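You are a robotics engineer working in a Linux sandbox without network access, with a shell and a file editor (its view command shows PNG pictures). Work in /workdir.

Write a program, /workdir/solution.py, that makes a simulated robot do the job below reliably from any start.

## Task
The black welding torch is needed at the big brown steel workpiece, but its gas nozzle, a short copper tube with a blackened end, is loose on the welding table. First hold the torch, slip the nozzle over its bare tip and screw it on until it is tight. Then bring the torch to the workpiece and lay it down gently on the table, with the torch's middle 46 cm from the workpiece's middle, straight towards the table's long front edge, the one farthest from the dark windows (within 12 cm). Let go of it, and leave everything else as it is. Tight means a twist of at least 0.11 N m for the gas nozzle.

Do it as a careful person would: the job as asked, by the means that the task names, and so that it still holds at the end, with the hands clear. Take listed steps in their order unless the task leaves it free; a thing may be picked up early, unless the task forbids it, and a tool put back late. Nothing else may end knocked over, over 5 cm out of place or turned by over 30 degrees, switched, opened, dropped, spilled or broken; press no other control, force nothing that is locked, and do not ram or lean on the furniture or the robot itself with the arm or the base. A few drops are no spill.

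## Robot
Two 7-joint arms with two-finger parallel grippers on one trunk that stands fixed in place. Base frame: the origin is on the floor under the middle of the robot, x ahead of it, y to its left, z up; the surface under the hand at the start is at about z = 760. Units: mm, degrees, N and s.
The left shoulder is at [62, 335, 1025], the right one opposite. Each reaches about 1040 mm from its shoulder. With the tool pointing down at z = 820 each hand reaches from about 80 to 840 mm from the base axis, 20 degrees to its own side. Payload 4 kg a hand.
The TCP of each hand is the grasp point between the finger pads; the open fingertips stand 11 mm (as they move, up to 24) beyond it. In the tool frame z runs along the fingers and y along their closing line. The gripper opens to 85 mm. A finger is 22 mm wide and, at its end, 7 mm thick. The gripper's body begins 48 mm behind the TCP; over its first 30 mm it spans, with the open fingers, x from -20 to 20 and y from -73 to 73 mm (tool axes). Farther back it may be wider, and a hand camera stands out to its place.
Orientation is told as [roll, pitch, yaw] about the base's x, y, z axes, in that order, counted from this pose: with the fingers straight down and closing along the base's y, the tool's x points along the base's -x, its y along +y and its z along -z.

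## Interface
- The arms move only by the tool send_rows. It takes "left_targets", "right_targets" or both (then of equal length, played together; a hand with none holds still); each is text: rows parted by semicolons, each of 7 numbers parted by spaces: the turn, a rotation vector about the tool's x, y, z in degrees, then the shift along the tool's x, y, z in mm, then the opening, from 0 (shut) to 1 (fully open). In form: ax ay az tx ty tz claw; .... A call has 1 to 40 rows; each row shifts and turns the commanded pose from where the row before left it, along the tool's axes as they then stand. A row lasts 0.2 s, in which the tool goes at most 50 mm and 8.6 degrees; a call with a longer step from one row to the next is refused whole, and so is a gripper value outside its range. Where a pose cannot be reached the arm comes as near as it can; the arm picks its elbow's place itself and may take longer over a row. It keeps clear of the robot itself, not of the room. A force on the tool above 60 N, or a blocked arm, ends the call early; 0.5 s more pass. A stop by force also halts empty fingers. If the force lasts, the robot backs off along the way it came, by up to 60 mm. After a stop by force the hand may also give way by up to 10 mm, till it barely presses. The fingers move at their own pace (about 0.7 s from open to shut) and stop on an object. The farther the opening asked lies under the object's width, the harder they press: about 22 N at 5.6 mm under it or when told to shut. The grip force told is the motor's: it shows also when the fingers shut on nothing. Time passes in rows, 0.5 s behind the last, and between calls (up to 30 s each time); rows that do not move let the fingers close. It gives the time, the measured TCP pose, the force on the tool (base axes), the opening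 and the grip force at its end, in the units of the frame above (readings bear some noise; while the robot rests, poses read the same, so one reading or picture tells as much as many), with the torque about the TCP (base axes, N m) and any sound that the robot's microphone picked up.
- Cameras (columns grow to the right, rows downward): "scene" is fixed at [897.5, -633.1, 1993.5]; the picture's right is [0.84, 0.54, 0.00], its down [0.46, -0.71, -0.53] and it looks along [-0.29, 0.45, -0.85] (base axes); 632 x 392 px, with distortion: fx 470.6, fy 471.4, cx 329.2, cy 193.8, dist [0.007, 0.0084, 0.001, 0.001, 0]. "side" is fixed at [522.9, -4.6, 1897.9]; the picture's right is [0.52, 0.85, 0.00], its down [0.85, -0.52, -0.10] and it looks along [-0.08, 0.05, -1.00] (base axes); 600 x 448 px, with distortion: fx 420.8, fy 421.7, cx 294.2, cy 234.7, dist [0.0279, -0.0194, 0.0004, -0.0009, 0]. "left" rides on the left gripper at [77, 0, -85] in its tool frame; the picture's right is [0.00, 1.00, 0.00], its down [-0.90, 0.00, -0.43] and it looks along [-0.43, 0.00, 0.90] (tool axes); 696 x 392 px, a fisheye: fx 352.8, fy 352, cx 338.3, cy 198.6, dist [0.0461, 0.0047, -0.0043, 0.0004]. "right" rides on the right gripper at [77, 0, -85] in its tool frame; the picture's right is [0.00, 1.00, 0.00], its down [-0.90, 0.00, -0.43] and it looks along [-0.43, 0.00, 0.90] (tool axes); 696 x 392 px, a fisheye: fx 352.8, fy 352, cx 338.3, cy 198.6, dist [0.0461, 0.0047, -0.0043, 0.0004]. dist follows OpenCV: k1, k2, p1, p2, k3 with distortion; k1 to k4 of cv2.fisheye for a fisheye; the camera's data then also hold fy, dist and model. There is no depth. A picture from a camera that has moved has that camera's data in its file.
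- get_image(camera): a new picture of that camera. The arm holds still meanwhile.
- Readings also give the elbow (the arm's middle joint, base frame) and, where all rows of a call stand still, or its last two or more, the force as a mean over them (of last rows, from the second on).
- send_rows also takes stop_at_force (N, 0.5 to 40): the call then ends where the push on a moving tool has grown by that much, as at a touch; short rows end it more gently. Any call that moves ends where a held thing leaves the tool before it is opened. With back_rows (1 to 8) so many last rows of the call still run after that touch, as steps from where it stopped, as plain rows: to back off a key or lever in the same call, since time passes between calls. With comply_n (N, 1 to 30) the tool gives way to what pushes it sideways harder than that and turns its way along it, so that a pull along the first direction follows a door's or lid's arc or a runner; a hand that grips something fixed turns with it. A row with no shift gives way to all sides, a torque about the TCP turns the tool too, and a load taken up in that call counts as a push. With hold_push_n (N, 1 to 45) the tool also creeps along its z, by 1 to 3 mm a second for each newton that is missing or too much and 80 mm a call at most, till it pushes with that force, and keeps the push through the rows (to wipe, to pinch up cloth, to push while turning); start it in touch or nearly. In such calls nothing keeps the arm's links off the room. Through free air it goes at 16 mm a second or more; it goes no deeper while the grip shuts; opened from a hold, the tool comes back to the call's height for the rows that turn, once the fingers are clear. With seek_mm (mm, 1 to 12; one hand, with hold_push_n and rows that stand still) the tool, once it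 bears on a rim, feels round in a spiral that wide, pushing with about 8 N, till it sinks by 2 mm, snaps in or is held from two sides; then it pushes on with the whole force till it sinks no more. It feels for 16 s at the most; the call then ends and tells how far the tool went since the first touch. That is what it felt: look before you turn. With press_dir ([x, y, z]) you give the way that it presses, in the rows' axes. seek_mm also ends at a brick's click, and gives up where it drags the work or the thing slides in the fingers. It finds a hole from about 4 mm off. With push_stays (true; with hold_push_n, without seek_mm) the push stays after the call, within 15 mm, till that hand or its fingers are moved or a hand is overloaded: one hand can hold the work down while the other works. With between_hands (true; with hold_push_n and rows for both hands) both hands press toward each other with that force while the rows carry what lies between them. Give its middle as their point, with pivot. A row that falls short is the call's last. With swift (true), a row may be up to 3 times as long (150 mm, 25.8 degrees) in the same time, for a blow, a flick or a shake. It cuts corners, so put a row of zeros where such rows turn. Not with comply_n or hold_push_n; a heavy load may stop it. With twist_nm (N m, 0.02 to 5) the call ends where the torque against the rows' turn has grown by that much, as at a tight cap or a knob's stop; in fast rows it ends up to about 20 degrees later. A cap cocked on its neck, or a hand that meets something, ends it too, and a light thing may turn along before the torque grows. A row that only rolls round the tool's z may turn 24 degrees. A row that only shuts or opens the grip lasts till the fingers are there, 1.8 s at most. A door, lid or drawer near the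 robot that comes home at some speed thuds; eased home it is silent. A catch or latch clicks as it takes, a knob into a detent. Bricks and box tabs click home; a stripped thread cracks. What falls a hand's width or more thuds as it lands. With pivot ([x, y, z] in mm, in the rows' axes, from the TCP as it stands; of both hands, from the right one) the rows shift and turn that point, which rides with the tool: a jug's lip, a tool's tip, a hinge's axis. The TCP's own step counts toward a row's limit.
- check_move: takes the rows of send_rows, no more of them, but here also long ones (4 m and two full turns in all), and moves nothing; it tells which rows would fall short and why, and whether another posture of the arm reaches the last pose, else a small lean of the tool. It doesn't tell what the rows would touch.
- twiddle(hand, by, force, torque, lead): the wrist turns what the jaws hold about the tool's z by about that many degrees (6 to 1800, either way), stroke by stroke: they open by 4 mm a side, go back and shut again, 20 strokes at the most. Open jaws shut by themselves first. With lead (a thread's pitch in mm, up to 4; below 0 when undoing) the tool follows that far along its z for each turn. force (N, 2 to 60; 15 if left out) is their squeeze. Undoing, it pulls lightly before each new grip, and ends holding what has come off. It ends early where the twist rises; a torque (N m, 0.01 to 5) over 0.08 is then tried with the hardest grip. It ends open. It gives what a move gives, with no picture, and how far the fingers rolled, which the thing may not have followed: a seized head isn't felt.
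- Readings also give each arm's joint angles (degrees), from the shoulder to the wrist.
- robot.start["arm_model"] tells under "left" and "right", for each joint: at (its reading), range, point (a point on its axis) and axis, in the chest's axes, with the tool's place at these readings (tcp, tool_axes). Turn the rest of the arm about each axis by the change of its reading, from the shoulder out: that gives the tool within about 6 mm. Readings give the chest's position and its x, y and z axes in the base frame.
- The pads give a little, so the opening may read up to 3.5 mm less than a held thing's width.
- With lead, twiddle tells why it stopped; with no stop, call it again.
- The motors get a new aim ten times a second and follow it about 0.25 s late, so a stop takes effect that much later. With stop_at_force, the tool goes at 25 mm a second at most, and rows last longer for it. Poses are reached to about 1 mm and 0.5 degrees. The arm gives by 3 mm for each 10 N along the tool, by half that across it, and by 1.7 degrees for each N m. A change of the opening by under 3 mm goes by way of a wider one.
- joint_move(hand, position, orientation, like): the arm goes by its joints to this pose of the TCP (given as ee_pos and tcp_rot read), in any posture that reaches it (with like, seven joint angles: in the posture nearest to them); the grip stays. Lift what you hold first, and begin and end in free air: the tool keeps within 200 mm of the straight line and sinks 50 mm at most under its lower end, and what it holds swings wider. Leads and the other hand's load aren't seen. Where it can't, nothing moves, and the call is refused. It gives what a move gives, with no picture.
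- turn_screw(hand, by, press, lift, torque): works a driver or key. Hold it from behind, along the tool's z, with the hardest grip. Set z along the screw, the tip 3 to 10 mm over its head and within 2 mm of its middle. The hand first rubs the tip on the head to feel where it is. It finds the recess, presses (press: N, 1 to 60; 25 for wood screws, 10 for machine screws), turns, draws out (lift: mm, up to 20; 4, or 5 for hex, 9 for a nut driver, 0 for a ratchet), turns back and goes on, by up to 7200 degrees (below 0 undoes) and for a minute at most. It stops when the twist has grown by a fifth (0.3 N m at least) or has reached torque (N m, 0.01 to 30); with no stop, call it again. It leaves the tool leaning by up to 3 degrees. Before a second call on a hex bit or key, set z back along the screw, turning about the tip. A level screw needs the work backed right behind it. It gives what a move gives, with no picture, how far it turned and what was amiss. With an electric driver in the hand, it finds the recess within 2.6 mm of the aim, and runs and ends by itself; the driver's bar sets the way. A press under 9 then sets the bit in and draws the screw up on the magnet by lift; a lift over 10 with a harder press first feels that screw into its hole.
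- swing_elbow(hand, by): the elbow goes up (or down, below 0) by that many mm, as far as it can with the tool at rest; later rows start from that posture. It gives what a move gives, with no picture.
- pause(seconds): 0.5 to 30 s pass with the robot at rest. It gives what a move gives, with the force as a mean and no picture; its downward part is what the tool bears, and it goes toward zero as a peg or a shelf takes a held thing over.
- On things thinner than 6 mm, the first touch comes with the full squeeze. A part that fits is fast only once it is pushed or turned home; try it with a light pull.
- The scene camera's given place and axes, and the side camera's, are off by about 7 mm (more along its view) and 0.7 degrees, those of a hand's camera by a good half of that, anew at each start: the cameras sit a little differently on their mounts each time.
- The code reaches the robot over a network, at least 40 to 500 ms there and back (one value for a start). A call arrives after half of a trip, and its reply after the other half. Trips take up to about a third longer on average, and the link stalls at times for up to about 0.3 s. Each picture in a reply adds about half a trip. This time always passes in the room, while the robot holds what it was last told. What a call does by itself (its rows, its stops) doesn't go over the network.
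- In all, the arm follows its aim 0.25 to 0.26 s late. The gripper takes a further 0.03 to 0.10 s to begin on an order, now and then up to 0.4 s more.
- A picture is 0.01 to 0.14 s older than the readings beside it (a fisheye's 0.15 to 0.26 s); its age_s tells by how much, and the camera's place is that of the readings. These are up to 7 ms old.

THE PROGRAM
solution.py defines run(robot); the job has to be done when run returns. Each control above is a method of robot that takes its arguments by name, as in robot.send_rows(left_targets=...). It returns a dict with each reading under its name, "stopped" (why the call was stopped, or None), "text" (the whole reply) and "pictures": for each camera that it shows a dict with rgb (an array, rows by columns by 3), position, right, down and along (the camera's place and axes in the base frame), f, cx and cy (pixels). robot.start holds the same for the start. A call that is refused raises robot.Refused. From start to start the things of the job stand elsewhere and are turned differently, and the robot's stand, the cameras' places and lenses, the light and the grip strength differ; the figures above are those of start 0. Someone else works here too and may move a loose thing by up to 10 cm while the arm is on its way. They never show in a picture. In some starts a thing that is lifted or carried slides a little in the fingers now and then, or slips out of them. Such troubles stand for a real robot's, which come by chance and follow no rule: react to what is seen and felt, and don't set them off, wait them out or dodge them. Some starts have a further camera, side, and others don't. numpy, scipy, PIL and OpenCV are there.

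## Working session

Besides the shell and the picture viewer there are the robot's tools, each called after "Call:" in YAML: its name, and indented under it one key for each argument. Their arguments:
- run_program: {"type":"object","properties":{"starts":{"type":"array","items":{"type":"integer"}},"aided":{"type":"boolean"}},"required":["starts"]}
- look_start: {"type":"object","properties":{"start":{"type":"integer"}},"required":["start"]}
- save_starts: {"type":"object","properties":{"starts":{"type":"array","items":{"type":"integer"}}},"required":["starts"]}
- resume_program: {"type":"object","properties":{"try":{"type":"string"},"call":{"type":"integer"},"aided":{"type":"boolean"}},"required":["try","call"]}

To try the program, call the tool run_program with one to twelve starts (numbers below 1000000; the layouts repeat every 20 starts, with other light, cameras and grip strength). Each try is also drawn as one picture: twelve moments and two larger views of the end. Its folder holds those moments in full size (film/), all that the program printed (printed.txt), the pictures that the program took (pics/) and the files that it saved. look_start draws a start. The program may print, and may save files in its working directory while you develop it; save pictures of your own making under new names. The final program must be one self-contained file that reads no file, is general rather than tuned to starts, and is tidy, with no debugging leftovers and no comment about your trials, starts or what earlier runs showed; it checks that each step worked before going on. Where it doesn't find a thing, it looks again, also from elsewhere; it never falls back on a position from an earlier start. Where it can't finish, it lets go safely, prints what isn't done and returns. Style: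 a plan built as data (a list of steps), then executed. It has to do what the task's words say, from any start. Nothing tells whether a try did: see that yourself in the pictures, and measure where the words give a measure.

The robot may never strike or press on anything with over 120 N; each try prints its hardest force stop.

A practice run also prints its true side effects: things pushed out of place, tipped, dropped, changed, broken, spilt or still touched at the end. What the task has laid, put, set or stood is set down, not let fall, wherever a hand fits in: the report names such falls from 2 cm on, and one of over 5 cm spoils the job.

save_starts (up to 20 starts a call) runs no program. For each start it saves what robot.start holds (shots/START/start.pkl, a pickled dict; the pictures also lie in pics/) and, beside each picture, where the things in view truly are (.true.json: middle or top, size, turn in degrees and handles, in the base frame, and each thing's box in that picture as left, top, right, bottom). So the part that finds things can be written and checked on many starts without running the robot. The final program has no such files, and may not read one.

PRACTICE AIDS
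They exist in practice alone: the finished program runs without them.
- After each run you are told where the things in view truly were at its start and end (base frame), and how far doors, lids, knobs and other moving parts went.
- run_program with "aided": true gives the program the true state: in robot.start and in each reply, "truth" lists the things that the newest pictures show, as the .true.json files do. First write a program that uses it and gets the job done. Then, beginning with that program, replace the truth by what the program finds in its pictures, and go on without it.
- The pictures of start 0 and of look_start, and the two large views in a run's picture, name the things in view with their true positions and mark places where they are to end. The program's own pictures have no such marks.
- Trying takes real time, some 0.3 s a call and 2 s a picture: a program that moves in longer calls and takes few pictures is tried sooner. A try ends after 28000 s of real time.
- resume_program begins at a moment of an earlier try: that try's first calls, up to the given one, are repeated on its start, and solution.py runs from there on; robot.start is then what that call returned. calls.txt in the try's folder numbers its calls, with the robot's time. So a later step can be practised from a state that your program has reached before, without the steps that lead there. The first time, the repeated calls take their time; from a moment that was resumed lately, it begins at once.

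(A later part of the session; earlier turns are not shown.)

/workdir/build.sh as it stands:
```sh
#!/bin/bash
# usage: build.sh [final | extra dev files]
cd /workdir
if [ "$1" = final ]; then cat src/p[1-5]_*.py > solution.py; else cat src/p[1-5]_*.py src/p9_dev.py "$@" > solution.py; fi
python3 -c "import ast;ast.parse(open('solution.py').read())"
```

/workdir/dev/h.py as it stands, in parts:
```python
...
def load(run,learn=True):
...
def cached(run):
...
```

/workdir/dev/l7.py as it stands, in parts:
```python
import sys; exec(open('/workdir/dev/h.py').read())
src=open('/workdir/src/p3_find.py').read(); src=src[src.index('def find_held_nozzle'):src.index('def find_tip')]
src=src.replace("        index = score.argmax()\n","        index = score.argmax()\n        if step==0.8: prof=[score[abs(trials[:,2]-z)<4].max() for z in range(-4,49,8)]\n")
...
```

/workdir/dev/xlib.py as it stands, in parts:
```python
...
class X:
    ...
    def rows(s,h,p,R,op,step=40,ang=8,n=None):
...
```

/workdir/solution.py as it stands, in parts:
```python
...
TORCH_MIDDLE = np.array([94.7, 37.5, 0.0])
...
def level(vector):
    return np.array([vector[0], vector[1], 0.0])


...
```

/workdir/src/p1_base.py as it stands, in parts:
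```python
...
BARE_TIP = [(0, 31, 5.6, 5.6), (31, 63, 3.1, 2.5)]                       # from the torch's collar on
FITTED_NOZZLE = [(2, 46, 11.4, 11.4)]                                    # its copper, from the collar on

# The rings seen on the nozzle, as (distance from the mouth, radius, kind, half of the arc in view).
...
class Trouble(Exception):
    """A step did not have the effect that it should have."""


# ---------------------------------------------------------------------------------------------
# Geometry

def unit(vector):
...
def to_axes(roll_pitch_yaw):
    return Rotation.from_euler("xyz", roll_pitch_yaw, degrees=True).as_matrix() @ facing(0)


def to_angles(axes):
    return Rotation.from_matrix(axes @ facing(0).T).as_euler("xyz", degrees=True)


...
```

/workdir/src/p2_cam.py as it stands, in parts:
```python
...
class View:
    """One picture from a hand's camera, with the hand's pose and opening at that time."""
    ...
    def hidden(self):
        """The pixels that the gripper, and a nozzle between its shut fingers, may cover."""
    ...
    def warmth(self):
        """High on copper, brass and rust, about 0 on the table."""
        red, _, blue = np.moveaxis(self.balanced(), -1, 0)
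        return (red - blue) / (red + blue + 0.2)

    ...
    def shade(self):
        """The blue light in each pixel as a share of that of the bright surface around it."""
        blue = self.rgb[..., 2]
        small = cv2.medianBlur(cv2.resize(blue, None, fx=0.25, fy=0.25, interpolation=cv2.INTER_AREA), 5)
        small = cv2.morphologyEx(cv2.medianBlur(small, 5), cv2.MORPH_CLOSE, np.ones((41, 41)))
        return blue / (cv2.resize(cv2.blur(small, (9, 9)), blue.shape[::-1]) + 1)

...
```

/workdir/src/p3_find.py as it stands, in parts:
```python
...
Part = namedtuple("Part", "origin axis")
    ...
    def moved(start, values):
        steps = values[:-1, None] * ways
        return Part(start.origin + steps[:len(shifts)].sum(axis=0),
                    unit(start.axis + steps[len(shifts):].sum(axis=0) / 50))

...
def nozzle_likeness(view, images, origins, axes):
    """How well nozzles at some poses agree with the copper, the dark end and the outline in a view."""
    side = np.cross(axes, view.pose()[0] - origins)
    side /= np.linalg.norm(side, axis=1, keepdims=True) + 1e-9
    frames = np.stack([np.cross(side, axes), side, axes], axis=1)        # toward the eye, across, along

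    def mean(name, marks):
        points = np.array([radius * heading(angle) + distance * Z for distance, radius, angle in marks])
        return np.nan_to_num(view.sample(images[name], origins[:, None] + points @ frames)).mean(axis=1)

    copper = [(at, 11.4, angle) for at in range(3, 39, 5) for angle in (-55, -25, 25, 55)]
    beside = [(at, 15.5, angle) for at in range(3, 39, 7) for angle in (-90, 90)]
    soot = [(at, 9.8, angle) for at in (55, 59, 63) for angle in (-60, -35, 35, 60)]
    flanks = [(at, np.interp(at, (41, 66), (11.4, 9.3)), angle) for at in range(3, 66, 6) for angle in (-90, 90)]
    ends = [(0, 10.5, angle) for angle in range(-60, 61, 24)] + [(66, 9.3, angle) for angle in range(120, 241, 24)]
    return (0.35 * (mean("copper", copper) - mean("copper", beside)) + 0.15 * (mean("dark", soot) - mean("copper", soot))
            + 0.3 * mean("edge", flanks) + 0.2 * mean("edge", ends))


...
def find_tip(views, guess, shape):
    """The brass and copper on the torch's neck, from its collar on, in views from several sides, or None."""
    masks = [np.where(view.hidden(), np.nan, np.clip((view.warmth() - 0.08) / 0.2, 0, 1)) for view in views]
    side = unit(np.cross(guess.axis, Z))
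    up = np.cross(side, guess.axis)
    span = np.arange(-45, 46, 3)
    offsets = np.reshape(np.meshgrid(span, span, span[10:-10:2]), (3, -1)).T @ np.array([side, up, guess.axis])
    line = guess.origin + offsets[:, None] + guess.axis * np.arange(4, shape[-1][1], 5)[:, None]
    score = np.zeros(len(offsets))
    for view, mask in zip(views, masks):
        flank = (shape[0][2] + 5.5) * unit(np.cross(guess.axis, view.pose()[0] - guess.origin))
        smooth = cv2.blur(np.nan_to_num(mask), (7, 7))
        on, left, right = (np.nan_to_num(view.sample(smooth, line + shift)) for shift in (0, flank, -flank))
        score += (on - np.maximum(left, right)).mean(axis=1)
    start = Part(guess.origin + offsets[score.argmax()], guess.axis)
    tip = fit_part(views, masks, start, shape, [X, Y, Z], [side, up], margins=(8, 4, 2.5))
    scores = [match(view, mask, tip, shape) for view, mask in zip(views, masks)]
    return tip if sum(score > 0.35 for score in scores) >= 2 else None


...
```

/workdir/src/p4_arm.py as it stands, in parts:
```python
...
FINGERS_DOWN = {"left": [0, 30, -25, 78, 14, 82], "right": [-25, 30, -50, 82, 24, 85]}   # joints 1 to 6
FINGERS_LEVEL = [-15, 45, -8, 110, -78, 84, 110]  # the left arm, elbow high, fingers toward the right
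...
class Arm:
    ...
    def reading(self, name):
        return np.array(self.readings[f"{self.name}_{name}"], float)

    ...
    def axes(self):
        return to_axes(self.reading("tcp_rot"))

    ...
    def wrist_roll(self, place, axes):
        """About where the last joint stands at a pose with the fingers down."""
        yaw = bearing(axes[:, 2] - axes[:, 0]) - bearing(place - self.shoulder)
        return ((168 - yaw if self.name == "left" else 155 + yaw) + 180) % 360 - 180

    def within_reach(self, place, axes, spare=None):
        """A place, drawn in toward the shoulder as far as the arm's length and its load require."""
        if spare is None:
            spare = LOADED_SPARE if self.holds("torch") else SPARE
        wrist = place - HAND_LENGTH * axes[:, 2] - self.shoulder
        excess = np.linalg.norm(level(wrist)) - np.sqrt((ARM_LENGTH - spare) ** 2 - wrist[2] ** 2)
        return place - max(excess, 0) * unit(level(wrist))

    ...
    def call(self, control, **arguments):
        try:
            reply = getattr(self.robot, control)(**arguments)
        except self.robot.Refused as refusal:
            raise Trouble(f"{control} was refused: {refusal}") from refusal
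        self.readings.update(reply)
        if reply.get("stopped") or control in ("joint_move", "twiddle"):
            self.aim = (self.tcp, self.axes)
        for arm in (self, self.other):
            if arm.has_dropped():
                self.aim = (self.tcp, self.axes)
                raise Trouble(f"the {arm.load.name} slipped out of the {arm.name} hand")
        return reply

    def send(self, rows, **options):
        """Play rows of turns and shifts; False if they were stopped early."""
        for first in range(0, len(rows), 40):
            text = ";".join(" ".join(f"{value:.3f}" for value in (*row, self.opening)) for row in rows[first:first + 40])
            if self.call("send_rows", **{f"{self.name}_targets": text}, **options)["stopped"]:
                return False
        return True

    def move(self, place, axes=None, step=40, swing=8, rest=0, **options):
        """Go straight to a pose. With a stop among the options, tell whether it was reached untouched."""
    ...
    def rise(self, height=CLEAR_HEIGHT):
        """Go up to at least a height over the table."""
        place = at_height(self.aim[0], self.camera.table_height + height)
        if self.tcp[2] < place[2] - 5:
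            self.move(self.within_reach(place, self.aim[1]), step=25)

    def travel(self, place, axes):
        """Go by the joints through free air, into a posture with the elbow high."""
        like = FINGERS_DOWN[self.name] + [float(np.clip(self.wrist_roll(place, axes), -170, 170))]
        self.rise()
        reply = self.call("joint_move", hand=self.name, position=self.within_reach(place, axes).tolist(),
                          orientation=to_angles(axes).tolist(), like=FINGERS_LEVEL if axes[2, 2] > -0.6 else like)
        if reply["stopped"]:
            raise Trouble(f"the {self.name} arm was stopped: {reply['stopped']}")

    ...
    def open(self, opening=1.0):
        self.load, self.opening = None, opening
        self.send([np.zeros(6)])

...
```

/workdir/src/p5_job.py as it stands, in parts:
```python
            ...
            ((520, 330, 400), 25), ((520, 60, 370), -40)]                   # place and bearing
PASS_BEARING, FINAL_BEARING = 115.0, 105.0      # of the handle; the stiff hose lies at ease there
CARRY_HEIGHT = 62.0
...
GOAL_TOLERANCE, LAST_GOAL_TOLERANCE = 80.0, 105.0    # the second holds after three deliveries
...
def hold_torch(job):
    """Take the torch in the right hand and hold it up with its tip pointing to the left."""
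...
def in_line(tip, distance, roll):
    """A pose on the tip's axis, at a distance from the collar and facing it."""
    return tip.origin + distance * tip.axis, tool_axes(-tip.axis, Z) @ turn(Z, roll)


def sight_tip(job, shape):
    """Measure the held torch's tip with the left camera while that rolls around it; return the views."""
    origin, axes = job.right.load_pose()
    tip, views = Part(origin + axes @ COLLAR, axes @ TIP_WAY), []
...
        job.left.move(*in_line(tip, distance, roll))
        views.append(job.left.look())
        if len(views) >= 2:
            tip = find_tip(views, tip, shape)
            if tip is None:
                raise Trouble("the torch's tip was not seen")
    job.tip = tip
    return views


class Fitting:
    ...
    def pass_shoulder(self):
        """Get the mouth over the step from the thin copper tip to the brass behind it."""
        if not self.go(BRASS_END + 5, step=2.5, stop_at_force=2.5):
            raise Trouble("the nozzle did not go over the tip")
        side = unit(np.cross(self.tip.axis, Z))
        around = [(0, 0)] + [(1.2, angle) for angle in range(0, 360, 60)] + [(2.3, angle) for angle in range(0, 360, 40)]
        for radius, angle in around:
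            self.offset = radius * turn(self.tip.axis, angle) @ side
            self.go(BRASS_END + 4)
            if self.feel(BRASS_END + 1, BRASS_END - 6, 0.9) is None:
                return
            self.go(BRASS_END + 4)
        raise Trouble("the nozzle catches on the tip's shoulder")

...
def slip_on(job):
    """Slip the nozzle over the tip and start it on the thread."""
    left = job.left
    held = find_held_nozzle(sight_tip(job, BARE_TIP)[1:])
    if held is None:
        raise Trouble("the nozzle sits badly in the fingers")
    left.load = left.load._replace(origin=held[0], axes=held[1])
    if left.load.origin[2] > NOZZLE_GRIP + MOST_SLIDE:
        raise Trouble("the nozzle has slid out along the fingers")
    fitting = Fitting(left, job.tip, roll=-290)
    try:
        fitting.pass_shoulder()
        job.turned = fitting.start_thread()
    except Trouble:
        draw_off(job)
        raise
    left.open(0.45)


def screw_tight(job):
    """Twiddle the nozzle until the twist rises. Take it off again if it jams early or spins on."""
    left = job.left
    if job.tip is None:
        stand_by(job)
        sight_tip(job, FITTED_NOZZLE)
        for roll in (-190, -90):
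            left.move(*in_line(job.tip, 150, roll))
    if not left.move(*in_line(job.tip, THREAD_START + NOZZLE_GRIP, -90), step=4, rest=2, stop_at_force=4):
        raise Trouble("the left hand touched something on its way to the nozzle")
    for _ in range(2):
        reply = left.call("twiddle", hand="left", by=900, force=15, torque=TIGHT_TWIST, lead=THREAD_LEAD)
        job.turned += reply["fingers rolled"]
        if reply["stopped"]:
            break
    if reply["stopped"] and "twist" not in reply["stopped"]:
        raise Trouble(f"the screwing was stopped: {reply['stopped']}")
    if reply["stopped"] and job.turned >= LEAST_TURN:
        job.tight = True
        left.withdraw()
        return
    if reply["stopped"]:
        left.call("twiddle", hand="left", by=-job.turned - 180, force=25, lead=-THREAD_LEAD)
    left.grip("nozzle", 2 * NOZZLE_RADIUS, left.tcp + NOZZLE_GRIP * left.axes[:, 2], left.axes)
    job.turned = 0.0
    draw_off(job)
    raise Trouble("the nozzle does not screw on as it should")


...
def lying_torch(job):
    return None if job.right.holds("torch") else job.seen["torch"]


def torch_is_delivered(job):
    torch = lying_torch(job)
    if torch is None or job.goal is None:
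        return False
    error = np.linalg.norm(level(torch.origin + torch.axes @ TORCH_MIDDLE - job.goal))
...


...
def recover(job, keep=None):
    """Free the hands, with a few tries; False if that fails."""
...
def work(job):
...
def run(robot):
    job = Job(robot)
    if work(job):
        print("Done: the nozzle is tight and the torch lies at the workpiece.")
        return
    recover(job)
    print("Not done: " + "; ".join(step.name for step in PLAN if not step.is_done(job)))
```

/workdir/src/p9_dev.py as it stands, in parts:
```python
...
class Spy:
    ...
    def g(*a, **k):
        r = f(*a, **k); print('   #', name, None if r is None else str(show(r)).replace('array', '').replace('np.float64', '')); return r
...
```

View /workdir/dev/a.png

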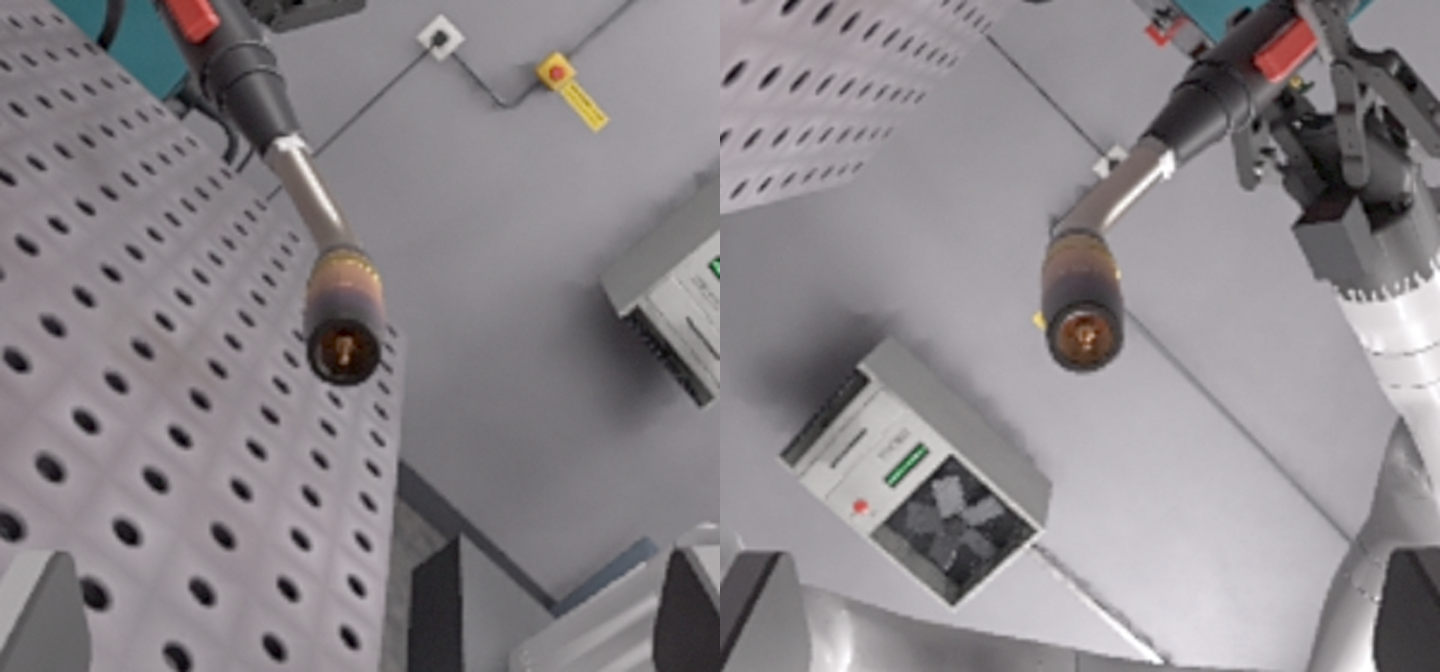

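```bash
cd /workdir && python3 - <<'E'
def edit(f,*pairs):
    s=open(f).read()
    for a,b in pairs:
        assert s.count(a)==1,(a,s.count(a)); s=s.replace(a,b)
    open(f,'w').write(s)
edit('src/p1_base.py',
("""FITTED_NOZZLE = [(2, 46, 11.4, 11.4)]                                    # its copper, from the collar on
""","""FITTED_NOZZLE = [(1, 43, 11.4, 11.4), (43, 68, 11.4, 9.3)]               # likewise
"""),
('''    """A step did not have the effect that it should have."""
''','''    """A step did not have the effect that it should have."""


class Refusal(Trouble):
    """The robot turned a call down, and nothing moved."""
'''))
edit('src/p3_find.py',
('''    """The brass and copper on the torch's neck, from its collar on, in views from several sides, or None."""
    masks = [np.where(view.hidden(), np.nan, np.clip((view.warmth() - 0.08) / 0.2, 0, 1)) for view in views]
''','''    """The bare tip or the nozzle on the torch's neck, from its collar on, in views from several sides, or None."""
    masks = []
    for view in views:
        copper, soot = (view.warmth() - 0.08) / 0.2, (0.85 - view.shade()) / 0.25
        mask = copper if shape is BARE_TIP else np.maximum(copper, soot)
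        masks.append(np.where(view.hidden(), np.nan, np.clip(mask, 0, 1)))
'''))
edit('src/p4_arm.py',
('raise Trouble(f"{control} was refused: {refusal}") from refusal','raise Refusal(f"{control} was refused: {refusal}") from refusal'),
('''    def travel(self, place, axes):
        """Go by the joints through free air, into a posture with the elbow high."""
        like = FINGERS_DOWN[self.name] + [float(np.clip(self.wrist_roll(place, axes), -170, 170))]
        self.rise()
        reply = self.call("joint_move", hand=self.name, position=self.within_reach(place, axes).tolist(),
                          orientation=to_angles(axes).tolist(), like=FINGERS_LEVEL if axes[2, 2] > -0.6 else like)
''','''    def roll_to(self, angle):
        """Roll the hand about its own axis until the last joint stands at an angle."""
        by = angle - self.reading("joint angles")[6]
        count = int(abs(by) / 15) + 1
        self.send([np.r_[0, 0, by / count, 0, 0, 0]] * count)
        self.aim = (self.tcp, self.axes)

    def travel(self, place, axes):
        """Go by the joints through free air, into a posture with the elbow high."""
        roll = float(np.clip(self.wrist_roll(place, axes), -170, 170))
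        like = FINGERS_LEVEL if axes[2, 2] > -0.6 else FINGERS_DOWN[self.name] + [roll]
        target = dict(hand=self.name, position=self.within_reach(place, axes).tolist(),
                      orientation=to_angles(axes).tolist(), like=like)
        self.rise()
        try:
            reply = self.call("joint_move", **target)
        except Refusal:
            self.roll_to(like[6])
            reply = self.call("joint_move", **target)
'''))
edit('src/p5_job.py',
('''def sight_tip(job, shape):
''','''def sight_tip(job, shape, poses):
'''),
("for distance, roll in ((180, -45), (180, -135), (165, -225), (165, -290)):","for distance, roll in poses:"),
("sight_tip(job, BARE_TIP)[1:]","sight_tip(job, BARE_TIP, SIGHTING_POSES)[1:]"),
("""        sight_tip(job, FITTED_NOZZLE)
        for roll in (-190, -90):
            left.move(*in_line(job.tip, 150, roll))
""","""        sight_tip(job, FITTED_NOZZLE, SIGHTING_POSES[:2])
        left.move(*in_line(job.tip, 110, -90))
"""),
("""PASS_BEARING, FINAL""","""SIGHTING_POSES = [(180, -45), (180, -135), (165, -225), (165, -290)]        # distance from the collar, and roll
PASS_BEARING, FINAL"""))
E
cat > dev/l10.py <<'E'
exec(open('/workdir/dev/h.py').read())
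from PIL import Image
C=cached('040_start23')['left'].camera
D=pickle.load(open('/workdir/runs/042_start23/shots.pkl','rb'))
S=[s for s in D['shots'] if s['cam']=='left']
for i in range(0,len(S),2):
    vs=[View(C,s['pic']['rgb'],np.array(s['state']['left_ee_pos']),to_axes(s['state']['left_tcp_rot']),s['state']['left_grip_width']) for s in S[i:i+2]]
    T={t['name']:t for t in S[i]['state']['truth']}
    ax=-(vs[0].axes[:,2]); g=Part(vs[0].tcp-180*ax,ax)
    t=find_tip(vs,g,FITTED_NOZZLE); c=np.array(T['gas nozzle']['centre'])
    print('guess err',g.origin+34.5*g.axis-c,'fit err',t and t.origin+34.5*t.axis-c,t and t.axis,T['gas nozzle']['tilt'],flush=True)
E
python3 dev/l10.py
```

```text
guess err [-4.12 -1.03  3.33] fit err [ 0.72 -3.35 -0.37] [-0.04  0.99  0.12] 83
guess err [-3.55 -5.04  7.42] fit err [ 0.11 -4.94 -0.77] [-0.05  0.99  0.11] 84
guess err [-4.31 -4.18  5.55] fit err [-0.09 -4.12 -0.21] [-0.05  0.99  0.12] 83
guess err [-4.09 -3.31 10.25] fit err [ 0.46 -4.8  -1.18] [-0.04  0.99  0.1 ] 84
guess err [-4.11 -4.19  9.35] fit err [ 0.75 -4.19 -0.81] [-0.04  0.99  0.1 ] 84
guess err [-2.1  -1.41  4.16] fit err [ 0.86 -5.23 -0.63] [-0.05  0.99  0.12] 84
guess err [-4.11 -3.19  2.87] fit err [ 1.09 -2.8  -0.5 ] [-0.05  0.99  0.12] 83
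guess err [-5.82 -3.96  0.99] fit err [-0.34 -4.57 -1.47] [-0.05  0.99  0.13] 83
guess err [-1.92 -5.93  1.03] fit err [ 0.65 -3.28 -1.17] [-0.05  0.99  0.13] 83
guess err [-2.96 -4.17  4.62] fit err [-0.05 -4.9  -1.67] [-0.04  0.99  0.12] 84
guess err [-3.59 -4.54  2.76] fit err [ 0.37 -4.2  -0.57] [-0.04  0.99  0.12] 83
guess err [-4.23 -4.61  6.3 ] fit err [ 0.51 -3.11 -0.93] [-0.04  0.99  0.11] 84
guess err [-4.19 -1.36 -0.1 ] fit err [ 0.38 -6.33 -1.88] [-0.06  0.99  0.13] 83
guess err [-5.89 -4.94  6.97] fit err [ 0.37 -3.76 -0.38] [-0.04  0.99  0.1 ] 84
guess err [-1.82 -5.27  7.64] fit err [ 0.53 -3.65 -0.8 ] [-0.04  0.99  0.1 ] 84
```

```bash
cd /workdir && cat > /tmp/r.py <<'E'

RESUME=('040_start23',70)
def experiment(job):
    global LEAST_TURN, MOST_TROUBLES
    MOST_TROUBLES = 2
    assert recover(job)
    hold_torch(job)
    LEAST_TURN = 2000.0
    try: screw_tight(job)
    except Trouble as t: print('Trouble', t, job.turned)
    LEAST_TURN = 330.0
    assert recover(job)
    return work(job)
E
./build.sh /tmp/r.py
```

```text
(no output)
```

Call:
resume_program:
  try: "040_start23"
  call: 70
  aided: true

```text
start 23: the program ran to its end; ended at 561 s after 130 calls; force stops 0; side effects: none; picture: runs/044_start23/film.png
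truly, at the start (base frame, mm): welding torch middle [521.0, -327.0, 771.0], turned -90.0 degrees; welding table top [736.0, -72.0, 760.0], turned -90.0 degrees; torch trigger middle [556.0, -313.0, 774.0], slid to -0.0 (shut 0.0, open 4.0); gas nozzle middle [550.0, -30.0, 793.0], turned -90.0 degrees; tee joint test piece middle [370.0, 470.0, 785.0], turned -90.0 degrees
truly, at the end (base frame, mm): welding torch middle [773.0, 353.0, 774.0], turned 152.0 degrees; welding table top [736.0, -72.0, 760.0], turned -90.0 degrees; torch trigger middle [769.0, 315.0, 776.0], slid to -0.0 (shut 0.0, open 4.0); gas nozzle middle [740.0, 524.0, 772.0], turned 155.0 degrees
truly, parts that move: torch trigger slides from 0 (shut) to 4 (open) mm: -0 at the start, -0 to -0 on the way, -0 at the end
]
   # pic 141 396.8 left G [[619.0, -272.0, 956.0]] mid [577.0, -178.0, 961.0] noz [461.0, 90.0, 976.0] 84 noz in left [-1.47  0.02  9.32] torch in right [14.42 -0.09  5.24] ex [-1.   -0.02  0.01] ey [-0.   -0.98  0.19]
   # find_tip (([464.82, -78.83, 959.21]), ([-0.03,  1.  ,  0.09]))
   # pic 144 401.7 left G [[619.0, -272.0, 956.0]] mid [577.0, -178.0, 961.0] noz [461.0, 76.0, 974.0] 85 noz in left [-1.37  0.24  9.  ] torch in right [14.42 -0.09  5.24] ex [-1.   -0.02  0.01] ey [-0.   -0.98  0.19]
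   # find_tip (([464.97, -77.93, 959.15]), ([-0.03,  1.  ,  0.09]))
   # pic 147 406.6 left G [[619.0, -272.0, 956.0]] mid [577.0, -178.0, 961.0] noz [462.0, 77.0, 973.0] 85 noz in left [-1.44  0.42  9.06] torch in right [14.42 -0.09  5.24] ex [-1.   -0.02  0.01] ey [-0.   -0.98  0.19]
   # find_tip (([464.83, -78.24, 959.16]), ([-0.03,  1.  ,  0.09]))
   # find_held_nozzle (([-0.76,  0.  , 41.95]), ([0., 0., 1.]))
   # feel 32.0 25.0 [0. 0. 0.] -> None [ 0.04 -0.1   0.1 ]
   # feel 8.3 -5.0 [0. 0. 0.] -> 3.1 [-0.96  2.21 -0.84]
   # feel 3.8 10.5 [0. 0. 0.] -> 5.1 [ 2.03 -1.84 -1.37]
Step: screw the nozzle tight
   # call 171 clock 451.8
   # 173 492.2 twiddle left ['fingers rolled: 338.0', 'strokes: 4', 'stopped: the twist at the wrist rose to the torque asked for'] [464.0, -32.3, 961.6] [-0.2, 0.1, -0.2]
Step: pass the torch to the left hand
   # call 175 clock 495.1
   # pic 182 511.7 right G [[599.0, 4.0, 779.0]] mid [583.0, 105.0, 774.0] noz [508.0, 263.0, 772.0] 95
   # find_torch (([599.15,   3.27, 778.72]), (121.3), 'bend', (-1.0))
Step: lay the torch down at the workpiece
   # call 182 clock 511.7
   # pic 186 523.7 left G [[599.0, 4.0, 779.0]] mid [583.0, 105.0, 774.0] noz [508.0, 263.0, 772.0] 95
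   # find_torch (([600.01,   2.94, 778.72]), (121.4), 'bend', (-1.0))
   # pic 189 529.0 left G [[599.0, 4.0, 779.0]] mid [583.0, 105.0, 774.0] noz [508.0, 263.0, 772.0] 95
   # find_torch (([599.57,   2.93, 778.72]), (121.1), 'bend', (-1.0))
   # 193 551.8 send_rows left ["stopped in row 15 (left hand): touch [704.4, 302.0, 828.4] [0.6, -5.4, -10.3]
   # pic 199 561.1 left G [[764.0, 251.0, 779.0]] mid [773.0, 353.0, 774.0] noz [740.0, 524.0, 772.0] 95
   # find_torch (([764.47, 250.83, 778.71]), (106.8), 'bend', (-1.0))
   # result True goal [769.17 408.73 760.21] clock 561.1 calls 199
   # calib left [-1.86 -2.21 -1.77  0.12  0.02  0.21] [545.24 105.68   0.01 760.21]
   # calib right [-4.73  4.82  3.04 -0.18  0.12 -0.15] [545.29 105.7   -0.   760.22]
```

```bash
cd /workdir; grep -v "# pic" runs/044_start23/printed.txt | cut -c1-200
```

```text
   # find_torch (([ 615.77, -291.86,  778.7 ]), (-136.8), 'bend', (-1.0))
   # find_torch (([ 615.89, -291.63,  778.7 ]), (-137.1), 'bend', (-1.0))
   # find_torch (([ 615.53, -291.71,  778.7 ]), (-137.1), 'bend', (-1.0))
   # find_tip (([470.58, -78.28, 955.14]), ([-0.05,  0.99,  0.13]))
   # 99 231.2 twiddle left ['fingers rolled: 325.0', 'strokes: 4', 'stopped: the twist at the wrist rose to the torque asked for'] [468.5, -33.7, 959.2] [0.0, 0.0, -0.7]
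   # 100 297.5 twiddle left ['fingers rolled: -681.0', 'strokes: 6', 'stopped: it has come off its thread and is still held'] [466.9, -23.7, 964.8] [-0.8, -0.1, -1.0]
Trouble the nozzle does not screw on as it should 0.0
   # find_torch (([ 613.92, -293.04,  778.81]), (-139.8), 'bend', (-1.0))
   # 113 342.8 send_rows left ["stopped in row 26 (left hand): touch [571.0, 80.4, 804.5] [-0.3, 0.4, 0.4]
Step: take the nozzle
   # call 115 clock 345.9
   # find_nozzle (([570.87,  81.74, 793.27]), ([0., 0., 1.]))
   # find_nozzle (([570.73,  81.36, 793.26]), ([0., 0., 1.]))
Step: hold the torch
   # call 125 clock 364.9
   # find_torch (([ 614.35, -292.35,  778.76]), (-139.9), 'bend', (-1.0))
   # find_torch (([ 614.54, -292.27,  778.76]), (-140.0), 'bend', (-1.0))
Step: slip the nozzle over the tip
   # call 135 clock 389.1
   # find_tip (([464.82, -78.83, 959.21]), ([-0.03,  1.  ,  0.09]))
   # find_tip (([464.97, -77.93, 959.15]), ([-0.03,  1.  ,  0.09]))
   # find_tip (([464.83, -78.24, 959.16]), ([-0.03,  1.  ,  0.09]))
   # find_held_nozzle (([-0.76,  0.  , 41.95]), ([0., 0., 1.]))
   # feel 32.0 25.0 [0. 0. 0.] -> None [ 0.04 -0.1   0.1 ]
   # feel 8.3 -5.0 [0. 0. 0.] -> 3.1 [-0.96  2.21 -0.84]
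   # feel 3.8 10.5 [0. 0. 0.] -> 5.1 [ 2.03 -1.84 -1.37]
Step: screw the nozzle tight
   # call 171 clock 451.8
   # 173 492.2 twiddle left ['fingers rolled: 338.0', 'strokes: 4', 'stopped: the twist at the wrist rose to the torque asked for'] [464.0, -32.3, 961.6] [-0.2, 0.1, -0.2]
Step: pass the torch to the left hand
   # call 175 clock 495.1
   # find_torch (([599.15,   3.27, 778.72]), (121.3), 'bend', (-1.0))
Step: lay the torch down at the workpiece
   # call 182 clock 511.7
   # find_torch (([600.01,   2.94, 778.72]), (121.4), 'bend', (-1.0))
   # find_torch (([599.57,   2.93, 778.72]), (121.1), 'bend', (-1.0))
   # 193 551.8 send_rows left ["stopped in row 15 (left hand): touch [704.4, 302.0, 828.4] [0.6, -5.4, -10.3]
   # find_torch (([764.47, 250.83, 778.71]), (106.8), 'bend', (-1.0))
   # result True goal [769.17 408.73 760.21] clock 561.1 calls 199
   # calib left [-1.86 -2.21 -1.77  0.12  0.02  0.21] [545.24 105.68   0.01 760.21]
   # calib right [-4.73  4.82  3.04 -0.18  0.12 -0.15] [545.29 105.7   -0.   760.22]
```

```bash
cd /workdir && grep -l "'bend', (1.0)" runs/*/printed.txt | head; python3 - <<'E'
def edit(f,*pairs):
    s=open(f).read()
    for a,b in pairs:
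        assert s.count(a)==1,(a,s.count(a)); s=s.replace(a,b)
    open(f,'w').write(s)
edit('src/p5_job.py',
('''def torch_is_delivered(job):
    torch = lying_torch(job)
    if torch is None or job.goal is None:
        return False
    error = np.linalg.norm(level(torch.origin + torch.axes @ TORCH_MIDDLE - job.goal))
    return error < (GOAL_TOLERANCE if job.deliveries < 3 else LAST_GOAL_TOLERANCE)
''','''def distance_to_goal(job):
    torch = lying_torch(job)
    if torch is None or job.goal is None:
        return np.inf
    return np.linalg.norm(level(torch.origin + torch.axes @ TORCH_MIDDLE - job.goal))


def torch_is_delivered(job):
    return distance_to_goal(job) < (GOAL_TOLERANCE if job.deliveries < 3 else LAST_GOAL_TOLERANCE)
'''),
('''        print("Done: the nozzle is tight and the torch lies at the workpiece.")
''','''        print(f"Done: the nozzle came tight after {job.turned:.0f} degrees, "
              f"and the torch lies {distance_to_goal(job):.0f} mm from its place.")
'''))
E
./build.sh final; python3 -m pyflakes solution.py 2>&1 | head; awk 'length>120{print FILENAME": "FNR": "length}' solution.py; wc -l solution.py; sed -n '/^# Finding, taking/,/^# The steps of the job/p' solution.py | head -40; grep -n "^# ----" -B3 solution.py | cut -c1-60
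```

```text
python3.13: No module named pyflakes
solution.py: 437: 121
solution.py: 614: 121
solution.py: 1001: 121
1207 solution.py
# Finding, taking and setting down

# Places that the arms reach well, with heights counted from the table.
WORK_SPOT = np.array([470.0, -77.0, 200.0])     # the torch's collar while the nozzle is fitted
PASS_SPOT = np.array([590.0, 10.0, 0.0])        # the torch's handle, on its way from hand to hand
STAND_SPOT = np.array([570.0, 60.0, 0.0])       # the nozzle, when it has to be set down
SEARCH_SPOTS = [(500, -40), (500, -330), (750, -250), (500, 40), (500, 330), (750, 250)]
LOOKOUTS = [((620, 330, 390), 0), ((660, 240, 390), 10), ((580, 430, 370), -12), ((560, 120, 370), -10),
            ((520, 330, 400), 25), ((520, 60, 370), -40)]                   # place and bearing
SIGHTING_POSES = [(180, -45), (180, -135), (165, -225), (165, -290)]        # distance from the collar, and roll
PASS_BEARING, FINAL_BEARING = 115.0, 105.0      # of the handle; the stiff hose lies at ease there
CARRY_HEIGHT = 62.0
STAND_UP_LEAN, REACHING_LEAN = 25.0, 8.0
MOST_SLIDE = 12.0                               # of the nozzle along the fingers

HOSE_SLACK, HOSE_PULL = 35.0, 23.0
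GOAL_DISTANCE = 460.0
GOAL_TOLERANCE, LAST_GOAL_TOLERANCE = 80.0, 105.0    # the second holds after three deliveries
TIGHT_TWIST, THREAD_LEAD, LEAST_TURN = 0.17, 1.25, 330.0
MOST_STEPS, MOST_TROUBLES = 80, 15

FINDERS = {"nozzle": find_nozzle, "torch": find_torch}


class Job:
    """What is known and what has been done so far."""

    def __init__(self, robot):
        readings = dict(robot.start)
        self.left, self.right = Arm(robot, "left", readings), Arm(robot, "right", readings)
        self.left.other, self.right.other = self.right, self.left
        self.goal = None
        self.seen = dict.fromkeys(FINDERS)      # each thing's pose on the table, if known
        self.near = dict.fromkeys(FINDERS)      # where to begin looking for it otherwise
        self.tip = None                         # the held torch's collar and the way its tip points
        self.turned = 0.0                       # how far the nozzle has been screwed on
        self.tight = False
        self.deliveries = 0

    @property
48-    """The robot turned a call down, and nothing moved.""
49-
50-
51:# -------------------------------------------------------
--
126-    return gap
127-
128-
129:# ------------------------------------------------------
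--
301-        return self.camera.pixels((np.reshape(middles, (
302-
303-
304:# ------------------------------------------------------
--
530-    return foot + (across[fit > fit.max() - 2].mean() - 
531-
532-
533:# ------------------------------------------------------
--
714-        return view
715-
716-
717:# ------------------------------------------------------
--
909-    lower_torch(job, arm, place)
910-
911-
912:# ------------------------------------------------------
--
1129-    return torch is not None and (job.left.reaches(*tor
1130-
1131-
1132:# -----------------------------------------------------
```

```bash
cd /workdir && sed -n '437p;614p;1001p' solution.py; python3 - <<'E'
def edit(f,*pairs):
    s=open(f).read()
    for a,b in pairs:
        assert s.count(a)==1,(a,s.count(a)); s=s.replace(a,b)
    open(f,'w').write(s)
edit('src/p3_find.py',('''    return (0.35 * (mean("copper", copper) - mean("copper", beside)) + 0.15 * (mean("dark", soot) - mean("copper", soot))
''','''    return (0.35 * (mean("copper", copper) - mean("copper", beside))
            + 0.15 * (mean("dark", soot) - mean("copper", soot))
'''))
edit('src/p4_arm.py',('''            text = ";".join(" ".join(f"{value:.3f}" for value in (*row, self.opening)) for row in rows[first:first + 40])
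''','''            text = ";".join(" ".join(f"{value:.3f}" for value in (*row, self.opening))
                            for row in rows[first:first + 40])
'''))
edit('src/p5_job.py',('''        around = [(0, 0)] + [(1.2, angle) for angle in range(0, 360, 60)] + [(2.3, angle) for angle in range(0, 360, 40)]
        for radius, angle in around:
''','''        inner, outer = [(1.2, angle) for angle in range(0, 360, 60)], [(2.3, angle) for angle in range(0, 360, 40)]
        for radius, angle in [(0, 0)] + inner + outer:
'''))
E
./build.sh final; python3 - <<'E'
import ast,re,builtins,collections
src=open('/workdir/solution.py').read(); t=ast.parse(src)
words=collections.Counter(re.findall(r'[A-Za-z_]\w*',src))
defs=set()
for n in ast.walk(t):
    if isinstance(n,(ast.FunctionDef,ast.ClassDef)): defs.add(n.name)
    if isinstance(n,ast.Name) and isinstance(n.ctx,ast.Store): defs.add(n.id)
    if isinstance(n,ast.arg): defs.add(n.arg)
    if isinstance(n,ast.alias): defs.add(n.asname or n.name)
    if isinstance(n,ast.ExceptHandler) and n.name: defs.add(n.name)
print('once',[d for d in defs if words[d]<2])
print('undefined',{n.id for n in ast.walk(t) if isinstance(n,ast.Name) and n.id not in defs and not hasattr(builtins,n.id)})
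print(max(map(len,src.split('\n'))), re.findall(r'truth|open\(["\']|pickle|start \d',src))
E
cp solution.py dev/final_v1.py
```

```text
    return (0.35 * (mean("copper", copper) - mean("copper", beside)) + 0.15 * (mean("dark", soot) - mean("copper", soot))
            text = ";".join(" ".join(f"{value:.3f}" for value in (*row, self.opening)) for row in rows[first:first + 40])
        around = [(0, 0)] + [(1.2, angle) for angle in range(0, 360, 60)] + [(2.3, angle) for angle in range(0, 360, 40)]
once ['NOZZLE_LENGTH']
undefined set()
119 []
```

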